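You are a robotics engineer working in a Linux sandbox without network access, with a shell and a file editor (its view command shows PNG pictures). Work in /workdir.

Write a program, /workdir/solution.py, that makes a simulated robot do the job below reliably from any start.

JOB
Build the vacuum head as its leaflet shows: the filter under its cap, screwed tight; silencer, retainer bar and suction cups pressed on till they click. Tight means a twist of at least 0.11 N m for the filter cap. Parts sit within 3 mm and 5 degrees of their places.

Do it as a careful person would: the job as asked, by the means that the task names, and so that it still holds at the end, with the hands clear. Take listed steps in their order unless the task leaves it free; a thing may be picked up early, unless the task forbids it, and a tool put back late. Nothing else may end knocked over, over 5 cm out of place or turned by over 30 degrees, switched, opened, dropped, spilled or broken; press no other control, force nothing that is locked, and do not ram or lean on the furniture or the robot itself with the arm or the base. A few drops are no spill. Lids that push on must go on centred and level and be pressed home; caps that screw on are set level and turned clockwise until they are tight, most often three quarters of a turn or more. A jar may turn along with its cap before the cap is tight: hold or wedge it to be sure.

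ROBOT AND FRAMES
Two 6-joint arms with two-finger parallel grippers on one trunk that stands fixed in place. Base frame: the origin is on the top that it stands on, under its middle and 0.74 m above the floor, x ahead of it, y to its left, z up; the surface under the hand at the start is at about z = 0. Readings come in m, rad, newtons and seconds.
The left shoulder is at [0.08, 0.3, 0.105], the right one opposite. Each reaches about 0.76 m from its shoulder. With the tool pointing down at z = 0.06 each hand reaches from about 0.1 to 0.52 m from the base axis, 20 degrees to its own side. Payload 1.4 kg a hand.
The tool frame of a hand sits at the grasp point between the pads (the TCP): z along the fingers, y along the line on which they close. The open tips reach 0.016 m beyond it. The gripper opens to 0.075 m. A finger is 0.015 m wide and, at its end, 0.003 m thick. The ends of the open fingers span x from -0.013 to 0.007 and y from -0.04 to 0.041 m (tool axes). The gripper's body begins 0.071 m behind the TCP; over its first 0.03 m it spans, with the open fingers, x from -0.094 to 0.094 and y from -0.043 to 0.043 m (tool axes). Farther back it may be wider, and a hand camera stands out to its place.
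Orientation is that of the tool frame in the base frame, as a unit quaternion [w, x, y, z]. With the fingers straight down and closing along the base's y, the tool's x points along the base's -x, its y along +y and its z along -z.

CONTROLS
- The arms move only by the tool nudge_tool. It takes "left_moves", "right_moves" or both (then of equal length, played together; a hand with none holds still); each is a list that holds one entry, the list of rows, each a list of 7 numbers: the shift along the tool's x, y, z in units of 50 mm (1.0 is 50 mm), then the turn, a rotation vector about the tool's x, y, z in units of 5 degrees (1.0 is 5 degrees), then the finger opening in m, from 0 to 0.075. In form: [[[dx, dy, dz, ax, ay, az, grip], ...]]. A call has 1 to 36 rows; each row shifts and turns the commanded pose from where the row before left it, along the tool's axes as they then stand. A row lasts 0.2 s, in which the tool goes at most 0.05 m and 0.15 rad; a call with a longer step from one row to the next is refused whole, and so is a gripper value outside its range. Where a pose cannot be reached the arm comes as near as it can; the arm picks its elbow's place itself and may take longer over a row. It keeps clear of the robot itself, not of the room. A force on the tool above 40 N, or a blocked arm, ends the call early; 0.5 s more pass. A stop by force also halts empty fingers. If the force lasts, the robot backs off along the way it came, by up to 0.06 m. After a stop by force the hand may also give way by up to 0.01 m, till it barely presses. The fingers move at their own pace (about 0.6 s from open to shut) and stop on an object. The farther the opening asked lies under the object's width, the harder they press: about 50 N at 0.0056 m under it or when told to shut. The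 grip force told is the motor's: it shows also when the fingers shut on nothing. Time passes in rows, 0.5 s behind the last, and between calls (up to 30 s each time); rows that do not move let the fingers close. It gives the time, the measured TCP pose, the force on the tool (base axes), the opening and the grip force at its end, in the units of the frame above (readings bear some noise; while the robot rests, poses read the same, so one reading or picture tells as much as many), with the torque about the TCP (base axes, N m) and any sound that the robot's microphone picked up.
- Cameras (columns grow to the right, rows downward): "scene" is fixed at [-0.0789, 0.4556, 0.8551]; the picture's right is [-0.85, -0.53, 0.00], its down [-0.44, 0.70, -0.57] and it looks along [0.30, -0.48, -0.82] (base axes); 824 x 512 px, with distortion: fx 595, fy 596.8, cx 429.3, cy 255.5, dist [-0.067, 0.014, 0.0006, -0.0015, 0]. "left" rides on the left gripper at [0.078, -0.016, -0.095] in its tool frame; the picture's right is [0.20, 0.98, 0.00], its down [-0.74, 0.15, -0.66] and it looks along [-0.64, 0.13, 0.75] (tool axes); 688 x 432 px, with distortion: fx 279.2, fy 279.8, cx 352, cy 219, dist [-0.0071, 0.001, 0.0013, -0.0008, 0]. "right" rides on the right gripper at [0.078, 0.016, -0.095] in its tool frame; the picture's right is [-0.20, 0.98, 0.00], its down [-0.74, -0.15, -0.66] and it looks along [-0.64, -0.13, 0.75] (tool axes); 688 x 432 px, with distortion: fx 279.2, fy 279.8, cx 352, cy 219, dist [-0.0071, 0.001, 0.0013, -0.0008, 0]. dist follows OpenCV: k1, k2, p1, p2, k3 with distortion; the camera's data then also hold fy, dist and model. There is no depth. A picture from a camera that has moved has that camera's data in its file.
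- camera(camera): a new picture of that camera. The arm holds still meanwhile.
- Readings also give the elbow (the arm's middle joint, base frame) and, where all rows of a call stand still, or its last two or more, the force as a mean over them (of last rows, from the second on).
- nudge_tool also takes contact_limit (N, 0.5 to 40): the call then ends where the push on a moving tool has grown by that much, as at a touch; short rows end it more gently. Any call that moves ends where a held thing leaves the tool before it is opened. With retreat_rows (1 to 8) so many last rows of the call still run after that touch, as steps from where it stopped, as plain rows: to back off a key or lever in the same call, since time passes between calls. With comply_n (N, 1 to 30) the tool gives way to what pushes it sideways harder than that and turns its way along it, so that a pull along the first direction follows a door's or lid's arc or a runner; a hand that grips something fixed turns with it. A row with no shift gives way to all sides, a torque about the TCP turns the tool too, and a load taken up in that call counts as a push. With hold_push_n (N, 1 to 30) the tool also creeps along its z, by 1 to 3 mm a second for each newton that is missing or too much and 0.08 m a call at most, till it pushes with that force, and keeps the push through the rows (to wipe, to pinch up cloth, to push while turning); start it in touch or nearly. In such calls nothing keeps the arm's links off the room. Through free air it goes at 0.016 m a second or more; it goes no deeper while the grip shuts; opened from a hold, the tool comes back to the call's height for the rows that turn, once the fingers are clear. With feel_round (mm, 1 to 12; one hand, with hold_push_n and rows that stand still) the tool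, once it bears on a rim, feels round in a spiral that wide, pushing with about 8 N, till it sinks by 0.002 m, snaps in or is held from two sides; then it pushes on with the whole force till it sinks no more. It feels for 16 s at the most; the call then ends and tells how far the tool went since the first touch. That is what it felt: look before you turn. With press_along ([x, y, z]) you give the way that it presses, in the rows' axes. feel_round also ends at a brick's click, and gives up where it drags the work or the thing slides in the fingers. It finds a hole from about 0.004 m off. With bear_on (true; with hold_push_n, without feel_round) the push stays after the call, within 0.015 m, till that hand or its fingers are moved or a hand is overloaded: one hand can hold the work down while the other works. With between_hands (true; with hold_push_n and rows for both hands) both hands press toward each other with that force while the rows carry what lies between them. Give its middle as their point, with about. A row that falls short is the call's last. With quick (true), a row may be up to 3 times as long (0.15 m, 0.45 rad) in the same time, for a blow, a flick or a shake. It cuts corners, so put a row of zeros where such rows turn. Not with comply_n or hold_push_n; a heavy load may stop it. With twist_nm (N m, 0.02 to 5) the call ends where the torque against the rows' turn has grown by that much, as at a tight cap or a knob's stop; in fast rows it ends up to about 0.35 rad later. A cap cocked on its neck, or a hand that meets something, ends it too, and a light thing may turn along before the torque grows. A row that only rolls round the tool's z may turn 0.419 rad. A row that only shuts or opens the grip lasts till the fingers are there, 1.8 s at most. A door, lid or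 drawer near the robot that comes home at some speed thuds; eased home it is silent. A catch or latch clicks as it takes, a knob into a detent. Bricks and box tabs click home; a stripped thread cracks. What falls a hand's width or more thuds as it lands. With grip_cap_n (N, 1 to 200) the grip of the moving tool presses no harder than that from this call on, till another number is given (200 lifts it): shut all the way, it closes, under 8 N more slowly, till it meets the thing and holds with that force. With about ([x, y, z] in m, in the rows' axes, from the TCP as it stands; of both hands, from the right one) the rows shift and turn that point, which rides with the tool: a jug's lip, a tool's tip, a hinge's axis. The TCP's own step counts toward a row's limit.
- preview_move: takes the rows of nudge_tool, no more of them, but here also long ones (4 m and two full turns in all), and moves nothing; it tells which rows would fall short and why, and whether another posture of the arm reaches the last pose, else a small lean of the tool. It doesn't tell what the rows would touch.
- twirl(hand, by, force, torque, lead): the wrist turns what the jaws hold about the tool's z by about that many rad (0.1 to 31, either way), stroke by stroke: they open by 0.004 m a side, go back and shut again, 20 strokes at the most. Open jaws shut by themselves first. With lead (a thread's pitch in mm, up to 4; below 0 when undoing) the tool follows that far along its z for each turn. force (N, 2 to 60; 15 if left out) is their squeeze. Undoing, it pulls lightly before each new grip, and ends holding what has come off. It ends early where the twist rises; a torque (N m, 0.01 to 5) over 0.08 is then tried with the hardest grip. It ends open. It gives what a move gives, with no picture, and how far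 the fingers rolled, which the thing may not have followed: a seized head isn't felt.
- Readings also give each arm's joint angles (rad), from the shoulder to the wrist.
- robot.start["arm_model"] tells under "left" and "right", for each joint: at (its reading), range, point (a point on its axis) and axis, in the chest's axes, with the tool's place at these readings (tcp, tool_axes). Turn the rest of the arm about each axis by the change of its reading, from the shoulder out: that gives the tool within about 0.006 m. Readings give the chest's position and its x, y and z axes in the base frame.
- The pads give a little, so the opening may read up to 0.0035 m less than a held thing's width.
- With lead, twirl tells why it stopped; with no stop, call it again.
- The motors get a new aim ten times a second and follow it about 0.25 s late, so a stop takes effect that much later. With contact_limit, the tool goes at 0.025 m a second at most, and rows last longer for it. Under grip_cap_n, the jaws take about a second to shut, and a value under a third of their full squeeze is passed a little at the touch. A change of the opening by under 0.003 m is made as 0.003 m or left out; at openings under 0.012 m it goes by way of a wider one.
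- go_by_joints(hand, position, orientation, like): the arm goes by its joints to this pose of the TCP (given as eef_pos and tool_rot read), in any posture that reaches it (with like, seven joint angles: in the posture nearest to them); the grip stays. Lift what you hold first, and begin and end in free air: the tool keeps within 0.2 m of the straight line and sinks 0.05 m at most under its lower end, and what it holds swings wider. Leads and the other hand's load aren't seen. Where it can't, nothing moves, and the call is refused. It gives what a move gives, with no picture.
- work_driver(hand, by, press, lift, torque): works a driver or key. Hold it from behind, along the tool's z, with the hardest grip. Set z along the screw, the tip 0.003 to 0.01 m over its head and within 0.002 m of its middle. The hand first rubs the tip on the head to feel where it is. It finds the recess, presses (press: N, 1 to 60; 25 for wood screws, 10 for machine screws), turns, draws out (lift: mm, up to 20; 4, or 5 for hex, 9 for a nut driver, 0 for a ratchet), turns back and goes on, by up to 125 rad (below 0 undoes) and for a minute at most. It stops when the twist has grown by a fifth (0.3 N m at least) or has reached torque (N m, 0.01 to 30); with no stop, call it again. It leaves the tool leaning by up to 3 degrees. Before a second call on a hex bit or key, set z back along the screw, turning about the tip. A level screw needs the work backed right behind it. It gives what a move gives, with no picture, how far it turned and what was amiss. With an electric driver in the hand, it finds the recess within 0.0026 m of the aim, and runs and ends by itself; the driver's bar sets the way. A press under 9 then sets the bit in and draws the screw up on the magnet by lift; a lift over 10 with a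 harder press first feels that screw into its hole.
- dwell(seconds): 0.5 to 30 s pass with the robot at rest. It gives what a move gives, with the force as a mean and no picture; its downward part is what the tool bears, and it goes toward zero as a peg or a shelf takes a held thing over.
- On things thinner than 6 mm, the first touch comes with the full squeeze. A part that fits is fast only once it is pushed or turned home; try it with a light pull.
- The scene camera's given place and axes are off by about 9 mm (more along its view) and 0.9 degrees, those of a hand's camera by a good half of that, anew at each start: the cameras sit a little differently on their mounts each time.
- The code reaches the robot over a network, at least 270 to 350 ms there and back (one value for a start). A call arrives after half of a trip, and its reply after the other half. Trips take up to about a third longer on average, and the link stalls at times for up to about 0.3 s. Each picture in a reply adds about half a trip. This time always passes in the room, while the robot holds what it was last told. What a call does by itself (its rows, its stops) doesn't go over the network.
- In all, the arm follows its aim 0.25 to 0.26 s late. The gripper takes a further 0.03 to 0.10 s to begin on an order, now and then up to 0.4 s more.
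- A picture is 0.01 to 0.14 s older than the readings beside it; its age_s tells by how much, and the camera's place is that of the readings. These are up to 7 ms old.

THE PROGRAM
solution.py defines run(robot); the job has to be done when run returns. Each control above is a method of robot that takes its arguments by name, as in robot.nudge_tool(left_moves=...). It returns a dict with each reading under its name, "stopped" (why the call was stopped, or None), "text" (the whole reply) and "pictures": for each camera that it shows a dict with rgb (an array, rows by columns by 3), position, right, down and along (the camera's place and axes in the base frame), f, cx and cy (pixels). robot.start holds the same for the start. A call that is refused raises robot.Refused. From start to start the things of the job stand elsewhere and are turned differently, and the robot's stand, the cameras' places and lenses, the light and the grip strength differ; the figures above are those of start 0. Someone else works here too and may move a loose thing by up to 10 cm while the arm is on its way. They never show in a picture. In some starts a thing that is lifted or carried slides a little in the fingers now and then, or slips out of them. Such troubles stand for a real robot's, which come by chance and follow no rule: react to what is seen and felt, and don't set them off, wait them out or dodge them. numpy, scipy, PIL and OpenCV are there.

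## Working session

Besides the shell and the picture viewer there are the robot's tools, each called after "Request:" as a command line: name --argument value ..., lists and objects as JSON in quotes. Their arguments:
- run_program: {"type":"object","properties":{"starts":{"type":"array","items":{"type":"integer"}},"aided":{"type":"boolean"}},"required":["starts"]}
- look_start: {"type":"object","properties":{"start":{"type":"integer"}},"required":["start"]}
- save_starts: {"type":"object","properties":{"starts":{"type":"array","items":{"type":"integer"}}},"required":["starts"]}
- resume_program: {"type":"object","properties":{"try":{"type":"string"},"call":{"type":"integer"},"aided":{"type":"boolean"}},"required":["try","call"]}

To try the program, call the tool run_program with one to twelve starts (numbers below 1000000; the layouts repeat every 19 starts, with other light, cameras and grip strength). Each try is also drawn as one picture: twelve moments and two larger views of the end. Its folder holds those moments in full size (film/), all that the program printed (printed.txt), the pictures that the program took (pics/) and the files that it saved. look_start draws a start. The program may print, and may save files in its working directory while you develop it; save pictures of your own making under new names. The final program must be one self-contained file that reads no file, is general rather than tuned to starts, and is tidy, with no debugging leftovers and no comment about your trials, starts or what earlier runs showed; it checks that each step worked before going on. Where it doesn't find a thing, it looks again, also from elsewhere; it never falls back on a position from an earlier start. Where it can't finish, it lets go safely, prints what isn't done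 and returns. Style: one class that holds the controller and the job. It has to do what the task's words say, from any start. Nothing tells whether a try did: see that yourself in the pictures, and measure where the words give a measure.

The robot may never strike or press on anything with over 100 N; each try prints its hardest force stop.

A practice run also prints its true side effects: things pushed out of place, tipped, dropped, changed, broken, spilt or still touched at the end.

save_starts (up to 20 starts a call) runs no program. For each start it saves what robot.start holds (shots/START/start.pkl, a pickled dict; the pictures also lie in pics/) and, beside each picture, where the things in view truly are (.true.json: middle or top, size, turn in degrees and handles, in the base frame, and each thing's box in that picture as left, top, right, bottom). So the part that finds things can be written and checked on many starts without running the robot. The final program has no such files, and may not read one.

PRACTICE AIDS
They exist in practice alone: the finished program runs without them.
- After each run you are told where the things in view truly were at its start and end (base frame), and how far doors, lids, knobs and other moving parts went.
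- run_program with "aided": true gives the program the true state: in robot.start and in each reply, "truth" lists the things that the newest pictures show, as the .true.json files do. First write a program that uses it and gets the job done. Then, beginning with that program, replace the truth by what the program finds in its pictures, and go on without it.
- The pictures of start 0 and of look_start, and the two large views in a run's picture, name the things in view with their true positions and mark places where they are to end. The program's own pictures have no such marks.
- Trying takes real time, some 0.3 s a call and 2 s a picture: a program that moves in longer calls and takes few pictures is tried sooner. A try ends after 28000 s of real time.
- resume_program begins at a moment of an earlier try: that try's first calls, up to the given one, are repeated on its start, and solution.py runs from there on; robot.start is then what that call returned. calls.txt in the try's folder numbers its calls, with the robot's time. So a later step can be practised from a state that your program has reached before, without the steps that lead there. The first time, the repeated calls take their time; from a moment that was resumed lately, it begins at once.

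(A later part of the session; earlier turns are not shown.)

Request:
run_program --starts '[108,109,110,111,112,113]' --aided true

```text
start 108: the program ran to its end; ended at 180 s after 70 calls; force stops 0; side effects: none; picture: runs/024_start108/film.png
truly, at the start (base frame, m): vacuum head body middle [0.205, -0.027, 0.039], turned 86.0 degrees; cup stem middle [0.182, 0.097, 0.027], turned 93.0 degrees; cup stem middle [0.324, 0.148, 0.027], turned -94.0 degrees; cup stem middle [0.293, 0.259, 0.027], turned -42.0 degrees; cup stem middle [0.27, 0.317, 0.035], turned 29.0 degrees; air filter middle [0.28, -0.291, 0.025], turned 74.0 degrees; retainer bar middle [0.244, 0.223, 0.02], turned -99.0 degrees; suction cup middle [0.206, -0.18, 0.02], turned 126.0 degrees; suction cup middle [0.307, -0.151, 0.012], turned 101.0 degrees; suction cup middle [0.239, -0.304, 0.02], turned -160.0 degrees; filter cap middle [0.149, -0.161, 0.017], turned 86.0 degrees; silencer middle [0.309, -0.385, 0.01], turned 30.0 degrees; backup pack leaflet middle [0.571, 0.402, 0.133], turned -90.0 degrees; cup board middle [0.24, -0.27, 0.01], turned -90.0 degrees; box leaflet middle [0.571, -0.462, 0.133], turned -90.0 degrees; stem board middle [0.21, 0.229, 0.013], turned -99.0 degrees
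truly, at the end (base frame, m): vacuum head body middle [0.205, -0.027, 0.039], turned 86.0 degrees; cup stem middle [0.182, 0.097, 0.027], turned 93.0 degrees; cup stem middle [0.324, 0.148, 0.027], turned -94.0 degrees; cup stem middle [0.293, 0.259, 0.027], turned -42.0 degrees; cup stem middle [0.27, 0.317, 0.035], turned 29.0 degrees; air filter middle [0.28, -0.291, 0.025], turned 74.0 degrees; retainer bar middle [0.244, 0.223, 0.02], turned -99.0 degrees; suction cup middle [0.206, -0.18, 0.02], turned 126.0 degrees; suction cup middle [0.328, -0.209, 0.012], turned 77.0 degrees; suction cup middle [0.307, -0.151, 0.012], turned 101.0 degrees; suction cup middle [0.239, -0.304, 0.02], turned -160.0 degrees; silencer middle [0.309, -0.385, 0.01], turned 30.0 degrees; yellow t-shirt middle [0.265, 0.469, 0.011], its own corners (two of the hem, then the upper outer ends) [[0.385, 0.493, 0.013], [0.383, 0.428, 0.009], [0.297, 0.399, 0.009], [0.298, 0.542, 0.011]], the middle of its top edge [0.39, 0.472, 0.008], 27% lying open; teal t-shirt middle [0.315, -0.531, 0.011], its own corners (two of the hem, then the upper outer ends) [[0.435, -0.507, 0.013], [0.433, -0.572, 0.009], [0.347, -0.601, 0.009], [0.348, -0.458, 0.011]], the middle of its top edge [0.44, -0.528, 0.008], 28% lying open; cup board middle [0.24, -0.27, 0.01], turned -90.0 degrees; stem board middle [0.21, 0.229, 0.013], turned -99.0 degrees

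start 109: the program ran to its end; ended at 189 s after 82 calls; force stops 0; side effects: none; picture: runs/024_start109/film.png
truly, at the start (base frame, m): vacuum head body middle [0.36, -0.068, 0.039], turned 10.0 degrees; cup stem middle [0.38, 0.188, 0.027], turned 30.0 degrees; cup stem middle [0.325, 0.253, 0.035], turned -146.0 degrees; cup stem middle [0.274, 0.269, 0.027], turned -7.0 degrees; cup stem middle [0.35, 0.044, 0.027], turned 41.0 degrees; air filter middle [0.375, -0.405, 0.017], turned 145.0 degrees; retainer bar middle [0.337, 0.154, 0.02], turned -93.0 degrees; suction cup middle [0.351, -0.345, 0.02], turned 89.0 degrees; suction cup middle [0.318, -0.203, 0.012], turned -89.0 degrees; suction cup middle [0.279, -0.278, 0.02], turned 27.0 degrees; suction cup middle [0.287, -0.442, 0.012], turned 57.0 degrees; filter cap middle [0.27, -0.375, 0.025], turned 55.0 degrees; silencer middle [0.399, -0.188, 0.01], turned -159.0 degrees; cup board middle [0.29, -0.32, 0.01], turned -90.0 degrees; yellow t-shirt middle [0.315, 0.419, 0.011], its own corners (two of the hem, then the upper outer ends) [[0.435, 0.443, 0.013], [0.433, 0.378, 0.009], [0.347, 0.349, 0.009], [0.348, 0.492, 0.011]], the middle of its top edge [0.44, 0.422, 0.008], 27% lying open; stem board middle [0.302, 0.156, 0.013], turned -93.0 degrees
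truly, at the end (base frame, m): vacuum head body middle [0.36, -0.068, 0.039], turned 10.0 degrees; cup stem middle [0.38, 0.188, 0.027], turned 30.0 degrees; cup stem middle [0.325, 0.253, 0.035], turned -146.0 degrees; cup stem middle [0.274, 0.269, 0.027], turned -7.0 degrees; cup stem middle [0.35, 0.044, 0.027], turned 41.0 degrees; air filter middle [0.375, -0.405, 0.017], turned 145.0 degrees; retainer bar middle [0.337, 0.154, 0.02], turned -93.0 degrees; suction cup middle [0.351, -0.345, 0.02], turned 89.0 degrees; suction cup middle [0.318, -0.203, 0.012], turned -89.0 degrees; suction cup middle [0.279, -0.278, 0.02], turned 27.0 degrees; suction cup middle [0.287, -0.442, 0.012], turned 57.0 degrees; filter cap middle [0.27, -0.375, 0.025], turned 55.0 degrees; silencer middle [0.399, -0.188, 0.01], turned -159.0 degrees; yellow t-shirt middle [0.315, 0.419, 0.011], its own corners (two of the hem, then the upper outer ends) [[0.435, 0.443, 0.013], [0.433, 0.378, 0.009], [0.347, 0.349, 0.009], [0.348, 0.492, 0.011]], the middle of its top edge [0.44, 0.422, 0.008], 27% lying open; cup board middle [0.29, -0.32, 0.01], turned -90.0 degrees; teal t-shirt middle [0.365, -0.581, 0.011], its own corners (two of the hem, then the upper outer ends) [[0.485, -0.557, 0.013], [0.483, -0.622, 0.009], [0.397, -0.651, 0.009], [0.398, -0.508, 0.011]], the middle of its top edge [0.49, -0.578, 0.008], 28% lying open

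start 110: the program ran to its end; ended at 179 s after 70 calls; force stops 0; side effects: none; picture: runs/024_start110/film.png
truly, at the start (base frame, m): vacuum head body middle [0.206, 0.128, 0.039], turned 88.0 degrees; cup stem middle [0.212, 0.432, 0.037], turned 90.0 degrees; cup stem middle [0.293, 0.245, 0.027], turned -165.0 degrees; cup stem middle [0.303, 0.466, 0.027], turned -93.0 degrees; cup stem middle [0.221, 0.253, 0.027], turned 71.0 degrees; air filter middle [0.25, -0.065, 0.025], turned -163.0 degrees; retainer bar middle [0.275, 0.36, 0.02], turned -90.0 degrees; suction cup middle [0.127, -0.003, 0.012], turned -127.0 degrees; suction cup middle [0.246, -0.024, 0.02], turned 139.0 degrees; suction cup middle [0.304, 0.0, 0.012], turned 151.0 degrees; suction cup middle [0.332, -0.153, 0.012], turned -50.0 degrees; filter cap middle [0.236, -0.146, 0.025], turned -177.0 degrees; silencer middle [0.272, -0.184, 0.032], turned 90.0 degrees; teal t-shirt middle [0.315, -0.381, 0.011], its own corners (two of the hem, then the upper outer ends) [[0.435, -0.357, 0.013], [0.433, -0.422, 0.009], [0.347, -0.451, 0.009], [0.348, -0.308, 0.011]], the middle of its top edge [0.44, -0.378, 0.008], 28% lying open; box leaflet middle [0.571, -0.312, 0.133], turned -90.0 degrees; stem board middle [0.24, 0.36, 0.013], turned -90.0 degrees
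truly, at the end (base frame, m): vacuum head body middle [0.206, 0.128, 0.039], turned 88.0 degrees; cup stem middle [0.212, 0.432, 0.037], turned 90.0 degrees; cup stem middle [0.293, 0.245, 0.027], turned -165.0 degrees; cup stem middle [0.303, 0.466, 0.027], turned -93.0 degrees; cup stem middle [0.221, 0.253, 0.027], turned 71.0 degrees; air filter middle [0.25, -0.065, 0.025], turned -163.0 degrees; retainer bar middle [0.275, 0.36, 0.02], turned -90.0 degrees; suction cup middle [0.127, -0.003, 0.012], turned -127.0 degrees; suction cup middle [0.246, -0.024, 0.02], turned 139.0 degrees; suction cup middle [0.304, 0.0, 0.012], turned 151.0 degrees; suction cup middle [0.332, -0.153, 0.012], turned -50.0 degrees; filter cap middle [0.236, -0.146, 0.025], turned -177.0 degrees; silencer middle [0.272, -0.184, 0.032], turned 90.0 degrees; stem board middle [0.24, 0.36, 0.013], turned -90.0 degrees; teal t-shirt middle [0.315, -0.381, 0.011], its own corners (two of the hem, then the upper outer ends) [[0.435, -0.357, 0.013], [0.433, -0.422, 0.009], [0.347, -0.451, 0.009], [0.348, -0.308, 0.011]], the middle of its top edge [0.44, -0.378, 0.008], 28% lying open; yellow t-shirt middle [0.265, 0.619, 0.011], its own corners (two of the hem, then the upper outer ends) [[0.385, 0.643, 0.013], [0.383, 0.578, 0.009], [0.297, 0.549, 0.009], [0.298, 0.692, 0.011]], the middle of its top edge [0.39, 0.622, 0.008], 27% lying open

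start 111: the program ran to its end; ended at 196 s after 82 calls; force stops 0; side effects: none; picture: runs/024_start111/film.png
truly, at the start (base frame, m): vacuum head body middle [0.369, 0.008, 0.039], turned -143.0 degrees; cup stem middle [0.377, 0.297, 0.027], turned -72.0 degrees; cup stem middle [0.295, 0.358, 0.035], turned -3.0 degrees; cup stem middle [0.372, 0.189, 0.027], turned -149.0 degrees; cup stem middle [0.247, 0.153, 0.027], turned -149.0 degrees; air filter middle [0.379, -0.262, 0.017], turned -11.0 degrees; retainer bar middle [0.325, 0.26, 0.02], turned -90.0 degrees; suction cup middle [0.278, -0.14, 0.02], turned -105.0 degrees; suction cup middle [0.253, -0.34, 0.012], turned 149.0 degrees; suction cup middle [0.359, -0.308, 0.02], turned -123.0 degrees; suction cup middle [0.199, -0.127, 0.012], turned 110.0 degrees; filter cap middle [0.304, -0.211, 0.025], turned 133.0 degrees; silencer middle [0.356, -0.186, 0.018], turned -156.0 degrees; stem board middle [0.29, 0.26, 0.013], turned -90.0 degrees; cup board middle [0.29, -0.22, 0.01], turned -90.0 degrees; teal t-shirt middle [0.365, -0.481, 0.011], its own corners (two of the hem, then the upper outer ends) [[0.485, -0.457, 0.013], [0.483, -0.522, 0.009], [0.397, -0.551, 0.009], [0.398, -0.408, 0.011]], the middle of its top edge [0.49, -0.478, 0.008], 28% lying open
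truly, at the end (base frame, m): vacuum head body middle [0.369, 0.008, 0.039], turned -143.0 degrees; cup stem middle [0.295, 0.358, 0.035], turned -3.0 degrees; cup stem middle [0.372, 0.189, 0.027], turned -149.0 degrees; air filter middle [0.379, -0.262, 0.017], turned -11.0 degrees; retainer bar middle [0.325, 0.26, 0.02], turned -90.0 degrees; suction cup middle [0.278, -0.14, 0.02], turned -105.0 degrees; suction cup middle [0.253, -0.34, 0.012], turned 149.0 degrees; suction cup middle [0.359, -0.308, 0.02], turned -123.0 degrees; suction cup middle [0.199, -0.127, 0.012], turned 110.0 degrees; filter cap middle [0.304, -0.211, 0.025], turned 133.0 degrees; silencer middle [0.356, -0.186, 0.018], turned -156.0 degrees; yellow t-shirt middle [0.315, 0.519, 0.011], its own corners (two of the hem, then the upper outer ends) [[0.435, 0.543, 0.013], [0.433, 0.478, 0.009], [0.347, 0.449, 0.009], [0.348, 0.592, 0.011]], the middle of its top edge [0.44, 0.522, 0.008], 27% lying open; stem board middle [0.29, 0.26, 0.013], turned -90.0 degrees; teal t-shirt middle [0.365, -0.481, 0.011], its own corners (two of the hem, then the upper outer ends) [[0.485, -0.457, 0.013], [0.483, -0.522, 0.009], [0.397, -0.551, 0.009], [0.398, -0.408, 0.011]], the middle of its top edge [0.49, -0.478, 0.008], 28% lying open; cup board middle [0.29, -0.22, 0.01], turned -90.0 degrees; backup pack leaflet middle [0.621, 0.452, 0.133], turned -90.0 degrees

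start 112: the program ran to its end; ended at 194 s after 82 calls; force stops 0; side effects: none; picture: runs/024_start112/film.png
truly, at the start (base frame, m): vacuum head body middle [0.343, 0.001, 0.039], turned -150.0 degrees; cup stem middle [0.26, 0.378, 0.027], turned -75.0 degrees; cup stem middle [0.377, 0.144, 0.027], turned 40.0 degrees; cup stem middle [0.318, 0.142, 0.027], turned -58.0 degrees; cup stem middle [0.319, 0.369, 0.027], turned -67.0 degrees; air filter middle [0.272, -0.308, 0.025], turned 98.0 degrees; retainer bar middle [0.325, 0.26, 0.02], turned -90.0 degrees; suction cup middle [0.277, -0.141, 0.02], turned -65.0 degrees; suction cup middle [0.199, -0.121, 0.012], turned 161.0 degrees; suction cup middle [0.285, -0.261, 0.02], turned -92.0 degrees; suction cup middle [0.348, -0.34, 0.012], turned 71.0 degrees; filter cap middle [0.388, -0.327, 0.017], turned -75.0 degrees; silencer middle [0.381, -0.234, 0.01], turned 130.0 degrees; stem board middle [0.29, 0.26, 0.013], turned -90.0 degrees; cup board middle [0.29, -0.22, 0.01], turned -90.0 degrees; teal t-shirt middle [0.365, -0.481, 0.011], its own corners (two of the hem, then the upper outer ends) [[0.485, -0.457, 0.013], [0.483, -0.522, 0.009], [0.397, -0.551, 0.009], [0.398, -0.408, 0.011]], the middle of its top edge [0.49, -0.478, 0.008], 28% lying open
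truly, at the end (base frame, m): vacuum head body middle [0.343, 0.001, 0.039], turned -150.0 degrees; cup stem middle [0.26, 0.378, 0.027], turned -75.0 degrees; cup stem middle [0.377, 0.144, 0.027], turned 40.0 degrees; cup stem middle [0.318, 0.142, 0.027], turned -58.0 degrees; cup stem middle [0.319, 0.369, 0.027], turned -67.0 degrees; air filter middle [0.272, -0.308, 0.025], turned 98.0 degrees; retainer bar middle [0.325, 0.26, 0.02], turned -90.0 degrees; suction cup middle [0.277, -0.141, 0.02], turned -65.0 degrees; suction cup middle [0.199, -0.121, 0.012], turned 161.0 degrees; suction cup middle [0.285, -0.261, 0.02], turned -92.0 degrees; suction cup middle [0.348, -0.34, 0.012], turned 71.0 degrees; filter cap middle [0.388, -0.327, 0.017], turned -75.0 degrees; silencer middle [0.381, -0.234, 0.01], turned 130.0 degrees; yellow t-shirt middle [0.315, 0.519, 0.011], its own corners (two of the hem, then the upper outer ends) [[0.435, 0.543, 0.013], [0.433, 0.478, 0.009], [0.347, 0.449, 0.009], [0.348, 0.592, 0.011]], the middle of its top edge [0.44, 0.522, 0.008], 27% lying open; teal t-shirt middle [0.365, -0.481, 0.011], its own corners (two of the hem, then the upper outer ends) [[0.485, -0.457, 0.013], [0.483, -0.522, 0.009], [0.397, -0.551, 0.009], [0.398, -0.408, 0.011]], the middle of its top edge [0.49, -0.478, 0.008], 28% lying open; stem board middle [0.29, 0.26, 0.013], turned -90.0 degrees

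start 113: the program ran to its end; ended at 169 s after 68 calls; force stops 0; side effects: none; picture: runs/024_start113/film.png
truly, at the start (base frame, m): vacuum head body middle [0.172, 0.01, 0.039], turned -173.0 degrees; cup stem middle [0.276, 0.306, 0.027], turned -84.0 degrees; cup stem middle [0.192, 0.164, 0.035], turned -145.0 degrees; cup stem middle [0.143, 0.111, 0.008], turned 177.0 degrees; cup stem middle [0.267, 0.155, 0.027], turned 34.0 degrees; air filter middle [0.202, -0.097, 0.009], turned 0.0 degrees; retainer bar middle [0.225, 0.26, 0.02], turned -90.0 degrees; suction cup middle [0.223, -0.246, 0.02], turned 115.0 degrees; suction cup middle [0.236, -0.335, 0.012], turned -77.0 degrees; suction cup middle [0.122, -0.111, 0.012], turned -139.0 degrees; suction cup middle [0.177, -0.268, 0.02], turned -80.0 degrees; filter cap middle [0.411, -0.195, 0.017], turned -2.0 degrees; silencer middle [0.203, -0.197, 0.018], turned -162.0 degrees; box leaflet middle [0.521, -0.412, 0.133], turned -90.0 degrees; backup pack leaflet middle [0.521, 0.452, 0.133], turned -90.0 degrees; stem board middle [0.19, 0.26, 0.013], turned -90.0 degrees
truly, at the end (base frame, m): vacuum head body middle [0.172, 0.01, 0.039], turned -173.0 degrees; cup stem middle [0.276, 0.306, 0.027], turned -84.0 degrees; cup stem middle [0.192, 0.164, 0.035], turned -145.0 degrees; cup stem middle [0.143, 0.111, 0.008], turned 177.0 degrees; cup stem middle [0.267, 0.155, 0.027], turned 34.0 degrees; air filter middle [0.202, -0.097, 0.009], turned 0.0 degrees; retainer bar middle [0.225, 0.26, 0.02], turned -90.0 degrees; suction cup middle [0.223, -0.246, 0.02], turned 115.0 degrees; suction cup middle [0.236, -0.335, 0.012], turned -77.0 degrees; suction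 cup middle [0.122, -0.111, 0.012], turned -139.0 degrees; suction cup middle [0.177, -0.268, 0.02], turned -80.0 degrees; filter cap middle [0.411, -0.195, 0.017], turned -2.0 degrees; silencer middle [0.203, -0.197, 0.018], turned -162.0 degrees; teal t-shirt middle [0.265, -0.481, 0.011], its own corners (two of the hem, then the upper outer ends) [[0.385, -0.457, 0.013], [0.383, -0.522, 0.009], [0.297, -0.551, 0.009], [0.298, -0.408, 0.011]], the middle of its top edge [0.39, -0.478, 0.008], 28% lying open; yellow t-shirt middle [0.215, 0.519, 0.011], its own corners (two of the hem, then the upper outer ends) [[0.335, 0.543, 0.013], [0.333, 0.478, 0.009], [0.247, 0.449, 0.009], [0.248, 0.592, 0.011]], the middle of its top edge [0.34, 0.522, 0.008], 27% lying open; stem board middle [0.19, 0.26, 0.013], turned -90.0 degrees
```

```bash
cd /workdir; grep -H -v calls runs/02[34]*/out.txt | cut -c1-200
```

```text
runs/023_start101/out.txt:survey True 37 25 t 193.5 cpu 21.000843773
runs/023_start102/out.txt:survey True 37 28 t 197.8 cpu 21.031561086
runs/023_start103/out.txt:survey True 38 26 t 197.3 cpu 21.073586526
runs/023_start104/out.txt:survey True 38 27 t 191.6 cpu 21.65582602
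runs/023_start105/out.txt:survey True 38 26 t 195.1 cpu 21.095965489
runs/023_start106/out.txt:survey True 38 27 t 199.8 cpu 21.377198683
runs/023_start107/out.txt:survey True 35 25 t 188.9 cpu 20.42199015
runs/024_start108/out.txt:survey True 32 21 t 180.0 cpu 18.335114128
runs/024_start109/out.txt:survey True 38 25 t 188.4 cpu 19.359950908
runs/024_start110/out.txt:survey True 32 19 t 178.6 cpu 19.56724286
runs/024_start111/out.txt:survey True 38 28 t 196.2 cpu 21.504452744
runs/024_start112/out.txt:survey True 38 25 t 194.3 cpu 19.689151949
runs/024_start113/out.txt:survey True 31 20 t 168.3 cpu 18.746829852
```

```bash
cd /workdir; ls; wc -l src/*.py; cat build.py
```

```text
__pycache__
ba.py
build.py
dev.py
exp.py
harness.py
kin.py
mont.py
pics
runs
shots
solution.py
src
start0
survey.txt
t1.py
t10.py
t11.py
t12.py
t13.py
t14.py
t15.py
t16.py
t17.py
t18.py
t19.py
t2.py
t3.py
t4.py
t5.py
t6.py
t7.py
t8.py
t9.py
tmp
tr.py
vh.py
vis0.py
  196 src/a_geom.py
  158 src/b_vision.py
  102 src/c_hand.py
   73 src/d_body.py
  151 src/e_parts.py
  326 src/m_ctrl.py
   60 src/n_survey.py
  104 src/p_plan.py
   70 src/q_align.py
  122 src/r_carry.py
  139 src/s_job.py
 1501 total
import glob
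open('/workdir/vh.py','w').write(''.join(open(f).read() for f in sorted(glob.glob('/workdir/src/*.py'))).rstrip()+'\n')
```

```bash
cd /workdir; cat src/a_geom.py src/b_vision.py
```

```text
"""Builds the vacuum head: filter, cap, silencer, four stems, retainer bar, four suction cups.

Poses are 4x4 matrices. The world is the base frame with the table top at z = 0. The arms' readings are
calibrated against pictures of the body, and parts are located by fitting their outlines to the pictures.
"""
from functools import lru_cache
from itertools import product
from types import SimpleNamespace as Record

import cv2
import numpy as np
from scipy.spatial import ConvexHull
from scipy.spatial.transform import Rotation

MM = 0.001
DEG = np.pi / 180
UP = np.array([0.0, 0.0, 1.0])
SIDE = {"left": 1, "right": -1}
OTHER = {"left": "right", "right": "left"}


def require(condition, setback):
    """Ends the present attempt at a step unless the condition holds."""
    if not condition:
        raise RuntimeError(setback)


# ---------------------------------------------------------------- geometry

def unit(vector):
    return vector / np.maximum(np.linalg.norm(vector, axis=-1, keepdims=True), 1e-12)


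def shift(x=0.0, y=0.0, z=0.0):
    """The pose, or stack of poses, of a translation."""
    offset = np.stack(np.broadcast_arrays(x, y, z), -1)
    pose = np.tile(np.eye(4), offset.shape[:-1] + (1, 1))
    pose[..., :3, 3] = offset
    return pose


def turn(axis, angle):
    """The pose, or stack of poses, of a rotation about the axis 'x', 'y' or 'z'."""
    i, j = {"x": (1, 2), "y": (2, 0), "z": (0, 1)}[axis]
    pose = np.tile(np.eye(4), np.shape(angle) + (1, 1))
    pose[..., i, i] = pose[..., j, j] = np.cos(angle)
    pose[..., j, i] = np.sin(angle)
    pose[..., i, j] = -np.sin(angle)
    return pose


def to_pose(step):
    """The pose of a shift and a rotation vector, given as six numbers."""
    step = np.asarray(step, float)
    pose = shift(step[..., 0], step[..., 1], step[..., 2])
    pose[..., :3, :3] = Rotation.from_rotvec(step[..., 3:]).as_matrix()
    return pose


def to_step(pose):
    """The shift and rotation vector of a pose, as six numbers."""
    return np.concatenate([pose[..., :3, 3], Rotation.from_matrix(pose[..., :3, :3]).as_rotvec()], -1)


def inverse(pose):
    return np.linalg.inv(pose)


def apply(pose, points):
    """Carries points by a pose, or by each of a stack of poses."""
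    return np.asarray(points) @ np.swapaxes(pose[..., :3, :3], -1, -2) + (
        pose[:3, 3] if pose.ndim == 2 else pose[..., None, :3, 3])


def axis_pose(point, axis):
    """A pose at the point with its z along the axis."""
    z = unit(np.asarray(axis, float))
    x = unit(np.cross([0.0, 1.0, 0.0] if abs(z[2]) > 0.9 else UP, z))
    pose = shift(*point)
    pose[:3, :3] = np.c_[x, np.cross(z, x), z]
    return pose


def level(pose, height):
    """The upright pose at that height with the place and heading of this one."""
    return shift(*pose[:2, 3], height) @ turn("z", np.arctan2(pose[1, 0], pose[0, 0]))


def righted(pose, axis):
    """The pose, turned about its origin by as little as brings its z onto the axis."""
    swing = unit(np.cross(pose[:3, 2], axis)) * angle_between(pose[:3, 2], axis)
    return to_pose([*pose[:3, 3], *swing]) @ shift(*-pose[:3, 3]) @ pose


def between(start, end, count):
    """So many evenly spaced poses on the straight way from start to end, the end among them."""
    shares = np.arange(1, count + 1)[:, None] / count
    return start @ to_pose(shares * to_step(inverse(start) @ end))


def angle_between(a, b):
    return np.arccos(np.clip(np.sum(unit(a) * unit(b), -1), -1, 1))


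def hull(points):
    """The convex solid round the points, as rows (normal, offset) of its faces."""
    return np.unique(ConvexHull(points).equations.round(6), axis=0)


def corners(xs, ys, zs):
    return np.array(list(product(xs, ys, zs)), float)


def prism(radius, low, high, x=0.0, y=0.0):
    """The corners of an upright many-sided prism round a cylinder."""
    angles = np.arange(10) * np.pi / 5
    ring = radius / np.cos(np.pi / 10) * np.c_[np.cos(angles), np.sin(angles)] + [x, y]
    return np.array([[*point, z] for point in ring for z in (low, high)])


def placed(pose, solid):
    return solid @ inverse(pose)


def distance_to(solid, points):
    """A lower bound of the points' distances from a solid; below zero inside it."""
    return (points @ solid[:, :3].T + solid[:, 3]).max(-1)


def hidden(points, eye, solids):
    """Which points have one of the solids between them and the eye."""
    covered = np.zeros(len(points), bool)
    for solid in solids:
        near, far = points @ solid[:, :3].T + solid[:, 3], solid[:, :3] @ eye + solid[:, 3]
        cross = near / np.where(near == far, 1e-12, near - far)
        enter = np.where(near > 0, np.where(far > 0, 1.0, cross), 0.0).max(1)
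        leave = np.where(far > 0, np.where(near > 0, 0.0, cross), 1.0).min(1)
        covered |= enter < leave
    return covered


# ---------------------------------------------------------------- arm

SHOULDER = (0.06, 0.3, 0.105)
SHOULDER_OFFSET, UPPER_ARM, FOREARM, FOREARM_BEND, WRIST = 0.02, 0.264, 0.2523, 0.2405, 0.074
WRIST_TO_TCP = shift(0.044, 0.0, 0.1662)
JOINT_LOW = np.array([-2.0, -1.53, 0.04, -1.53, -1.53, -2.05])
JOINT_HIGH = np.array([2.0, 2.05, 3.05, 1.53, 1.53, 2.05])
JOINT_STIFFNESS = np.array([300.0, 300.0, 300.0, 10.0, 10.0, 10.0])  # N m for each rad


def arm_frames(hand, joints):
    """The frames of shoulder, elbow, forearm's end, wrist and tool for (stacks of) six joint angles."""
    q = np.moveaxis(np.asarray(joints), -1, 0)
    shoulder = (shift(SHOULDER[0], SHOULDER[1] * SIDE[hand], SHOULDER[2]) @ turn("z", q[0])
                @ shift(SHOULDER_OFFSET) @ turn("y", q[1]))
    elbow = shoulder @ shift(z=UPPER_ARM) @ turn("y", q[2] - FOREARM_BEND)
    end = elbow @ shift(z=FOREARM) @ turn("y", q[3] + FOREARM_BEND)
    wrist = end @ shift(z=WRIST) @ turn("x", q[4])
    return shoulder, elbow, end, wrist, wrist @ turn("z", q[5]) @ WRIST_TO_TCP


def arm_joints(hand, tool):
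    """The joint angles for (stacks of) tool poses, and how far they stay inside their ranges."""
    wrist = tool @ inverse(WRIST_TO_TCP)
    x, y, z = np.moveaxis(wrist[..., :3, 3] - np.multiply(SHOULDER, [1, SIDE[hand], 1]), -1, 0)
    swing = np.arctan2(y, x)
    axes = turn("z", -swing) @ wrist
    pitch = (np.arctan2(axes[..., 0, 2], axes[..., 2, 2]) + np.pi / 2) % (2 * np.pi) - np.pi / 2
    out, up = np.hypot(x, y) - SHOULDER_OFFSET - WRIST * np.sin(pitch), z - WRIST * np.cos(pitch)
    cosine = (out ** 2 + up ** 2 - UPPER_ARM ** 2 - FOREARM ** 2) / (2 * UPPER_ARM * FOREARM)
    bend = np.arccos(np.clip(cosine, -1, 1))
    lean = np.arctan2(out, up) - np.arctan2(FOREARM * np.sin(bend), UPPER_ARM + FOREARM * np.cos(bend))
    joints = np.stack([swing, lean, bend + FOREARM_BEND, pitch - lean - bend - FOREARM_BEND,
                       -np.arcsin(np.clip(axes[..., 1, 2], -1, 1)),
                       np.arctan2(axes[..., 1, 0], axes[..., 1, 1])], -1)
    slack = np.minimum(joints - JOINT_LOW, JOINT_HIGH - joints).min(-1)
    return joints, np.minimum(np.minimum(slack, 3 * (0.95 - cosine)), 5 * (np.hypot(x, y) - 0.07))


def true_tool(hand, joints, errors):
    """Where the tool truly is, given the errors of the joints' zeros, stiffness, arm's stand and hand."""
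    shoulder, elbow, end, wrist, tool = arm_frames(hand, joints)
    weights = [(elbow, 1.2), (end, 0.9), (wrist, 0.4), (tool @ shift(-0.04, 0, -0.12), 0.7)]
    load = np.zeros(np.shape(joints))
    for k, (frame, axis) in enumerate([(shoulder, 1), (elbow, 1), (end, 1), (wrist, 0)]):
        lever = sum(mass * (place[..., :3, 3] - frame[..., :3, 3]) for place, mass in weights[k:])
        load[..., k + 1] = -9.81 * np.cross(frame[..., :3, axis], lever)[..., 2]
    stand = shift(SHOULDER[0], SHOULDER[1] * SIDE[hand])
    bent = arm_frames(hand, joints + errors[:6] + errors[6:12] * load)[-1]
    return stand @ to_pose(errors[12:18]) @ inverse(stand) @ bent @ to_pose(errors[18:])


ARM_ERROR_SPREAD = np.r_[[0.03] * 6, 1e-6, 0.002, 0.003, 0.01, 0.02, 1e-6,
                         [0.006] * 3, [0.01] * 3, [0.0007] * 3, [0.005] * 3]


# ---------------------------------------------------------------- pictures

ANY, DARK, BRIGHT = np.zeros(3), np.full(3, -0.33), np.full(3, 0.33)
BRASS, BLUE = np.array([0.45, 0.15, -0.6]), np.array([-0.55, 0.0, 0.55])
GREEN, ORANGE = np.array([-0.45, 0.8, -0.35]), np.array([0.6, -0.3, -0.3])


def make_view(picture):
    """A picture with its lens data and the camera's pose as read."""
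    axes = np.array([picture["right"], picture["down"], picture["along"]], float).T
    pose = shift(*picture["position"])
    pose[:3, :3] = Rotation.from_matrix(axes).as_matrix()
    return Record(rgb=cv2.GaussianBlur(np.asarray(picture["rgb"], np.uint8), (0, 0), 0.6), pose=pose,
                  focal=np.array([picture["f"], picture.get("fy", picture["f"])]),
                  centre=np.array([picture["cx"], picture["cy"]]),
                  dist=np.array(picture.get("dist", np.zeros(5)), float), blockers=[])


def project(view, points):
    """The pixels of world points; those behind or far beside the camera land outside the picture."""
    local = (points - view.pose[:3, 3]) @ view.pose[:3, :3]
    depth = np.maximum(local[..., 2], 1e-3)
    x, y = np.clip(local[..., 0] / depth, -2, 2), np.clip(local[..., 1] / depth, -2, 2)
    k1, k2, p1, p2, k3 = view.dist
    r = x * x + y * y
    gain = 1 + r * (k1 + r * (k2 + r * k3))
    return view.centre + view.focal * np.stack([x * gain + 2 * p1 * x * y + p2 * (r + 2 * x * x),
                                                y * gain + p1 * (r + 2 * y * y) + 2 * p2 * x * y], -1)


def inside(view, pixels, border=3):
    return np.all((pixels > border) & (pixels < np.array(view.rgb.shape[1::-1]) - 1 - border), -1)


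def sample(image, pixels, how=cv2.INTER_LINEAR):
    """The image's values at a two-dimensional array of pixels."""
    values = cv2.remap(image, pixels.astype(np.float32), None, how, borderMode=cv2.BORDER_REPLICATE)
    return values.astype(np.float32)


def circle_edge(x, y, z, radius, count):
    """Points, tangents and outward directions of a level circle."""
    angles = (np.arange(count) + 0.5) * 2 * np.pi / count
    outward = np.c_[np.cos(angles), np.sin(angles), np.zeros(count)]
    return np.array([x, y, z]) + radius * outward, np.cross(UP, outward), outward


def box_edge(xs, ys, z, spacing):
    """Points, tangents and outward directions of a level rectangle."""
    loop = corners(xs, ys, [z])[[0, 2, 3, 1, 0]]
    points, tangents = [], []
    for start, end in zip(loop, loop[1:]):
        count = max(2, int(np.linalg.norm(end - start) / spacing))
        points.append(np.linspace(start, end, count + 2)[1:-1])
        tangents.append(np.tile(unit(end - start), (count, 1)))
    return np.vstack(points), np.vstack(tangents), np.cross(np.vstack(tangents), UP)


def edge_model(edges, solids=()):
    """Joins (edge, look, side) entries; side 1 keeps the edge where it faces the eye, -1 where it faces away."""
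    points, tangents, outward = (np.vstack([edge[k] for edge, _, _ in edges]) for k in range(3))
    looks = np.vstack([np.tile(look, (len(edge[0]), 1)) for edge, look, _ in edges])
    sides = np.concatenate([np.full(len(edge[0]), side) for edge, _, side in edges])

    def outline(eye):
        facing = np.sum(unit(eye - points) * outward, 1)
        keep = ((sides == 0) | (sides * facing > 0.08)) & ~hidden(points, eye, solids)
        normals = np.cross(points - eye, tangents)
        normals *= np.sign(np.sum(normals * outward, 1))[:, None]
        return points[keep], normals[keep], looks[keep]

    return outline


def visible_outline(view, outline, pose):
    """The outline's points that the view can show: (points, pixels, picture normals, pixel gradients, looks)."""
    local = inverse(view.pose) @ pose
    points, normals, looks = outline(inverse(local)[:3, 3])
    world = apply(pose, points)
    pixels = project(view, world)
    keep = inside(view, pixels, 5) & ~hidden(world, view.pose[:3, 3], view.blockers)
    across = (normals @ local[:3, :3].T)[:, :2]
    length = np.maximum(np.linalg.norm(across, axis=1), 1e-12)
    slopes = normals * (view.focal[0] / (length * np.maximum(apply(local, points)[:, 2], 1e-3)))[:, None]
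    return points[keep], pixels[keep], unit(across)[keep], slopes[keep], looks[keep]


def contrast(inner, outer, looks):
    """How clearly the colour changes from inner to outer in the way that the looks expect, from 0 to 1."""
    change = np.log(inner + 12) - np.log(outer + 12)
    expected = np.where(looks.any(-1), np.sum(change * looks, -1), np.abs(change).mean(-1))
    return np.clip(expected / 0.2, 0, 1)


def find_edges(view, pixels, across, looks, reach):
    """Seeks an edge along each normal; gives the offsets in pixels and the edges' clearness."""
    steps = np.arange(-reach - 2, reach + 2.1, 0.5)
    line = pixels[:, None] + steps[:, None] * across[:, None]
    along = 0.8 * across[:, None, ::-1] * [1, -1]
    colours = np.maximum(sum(sample(view.rgb, line + k * along, cv2.INTER_CUBIC) for k in (-1, 0, 1)) / 3, 0)
    slope = np.linalg.norm(colours[:, 4:-2] - colours[:, 2:-4], axis=2)
    before, peak, after = slope[:, :-2], slope[:, 1:-1], slope[:, 2:]
    clear = contrast(colours[:, 1:-7], colours[:, 7:-1], looks[:, None]) * ((peak >= before) & (peak > after))
    offsets = steps[4:-4] + 0.25 * (after - before) / np.maximum(2 * peak - before - after, 1e-6)
    merit = clear * peak ** 0.3 * np.exp(-0.5 * (steps[4:-4] / reach) ** 2)
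    best = np.arange(len(pixels)), merit.argmax(1)
    return np.clip(offsets[best], -reach, reach), np.where(clear[best] > 0.2, clear[best], 0.0)


def fit_outline(views, outline, guess, spread, reaches, start=None, wobble=1e-5):
    """Fits a thing's pose to its edges in the views.

    spread is the guess's uncertainty in the thing's axes and wobble that of each camera's place. The result has
    the pose, the information that the pictures gave on it, the share of the outline that was found (quality)
    and the number of its points in view (count).
    """
    pose = guess if start is None else start
    prior = np.diag(np.r_[np.asarray(spread, float), 0.25, np.full(3 * len(views), wobble)] ** -2.0)
    drift = np.zeros(len(prior))
    result = Record(pose=pose, information=np.zeros((6, 6)), quality=0.0, count=0)
    for reach in reaches:
        found = []
        for k, view in enumerate(views):
            own = slice(7 + 3 * k, 10 + 3 * k)
            points, pixels, across, slopes, looks = visible_outline(view, outline, pose @ shift(*drift[own]))
            if len(points):
                rows = np.c_[slopes, np.cross(points, slopes), np.ones(len(points)),
                             np.zeros((len(points), 3 * len(views)))]
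                rows[:, own] = slopes
                found.append((rows, *find_edges(view, pixels, across, looks, reach)))
        if not found:
            break
        rows, offsets, clear = (np.concatenate(column) for column in zip(*found))
        drift[:6], step = to_step(inverse(guess) @ pose), np.zeros(len(prior))
        for scale in np.geomspace(reach, max(0.4, reach / 6), 6):
            weights = clear / (1 + ((offsets - rows @ step) / scale) ** 2) ** 2 / max(0.7, reach / 3) ** 2
            normal = rows.T @ (weights[:, None] * rows) + prior
            step = np.linalg.solve(normal, rows.T @ (weights * offsets) - prior @ drift)
        pose = pose @ to_pose(step[:6])
        drift[7:] += step[7:]
        near = np.abs(offsets - rows @ step) < 0.7 + 0.0002 * np.linalg.norm(rows[:, :3], axis=1)
        result = Record(pose=pose, count=len(rows), quality=float(np.mean(near & (clear > 0))),
                        information=np.linalg.inv(np.linalg.inv(normal)[:6, :6]) - prior[:6, :6])
    return result


def slide_onto_edges(view, outline, pose, reach):
    """Shifts a pose across the view, by up to reach pixels, to where its outline meets most edges."""
    points, pixels, across, _, looks = visible_outline(view, outline, pose)
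    if len(points) < 10:
        return pose
    moves = corners(np.arange(-reach, reach + 1, 1.5), np.arange(-reach, reach + 1, 1.5), [0])[:, :2]
    spots = pixels + moves[:, None]
    scores = contrast(sample(view.rgb, spots - 2.5 * across), sample(view.rgb, spots + 2.5 * across), looks).sum(1)
    depth = apply(inverse(view.pose) @ pose, points)[:, 2].mean()
    return shift(*view.pose[:3, :2] @ (moves[scores.argmax()] / view.focal * depth)) @ pose
```

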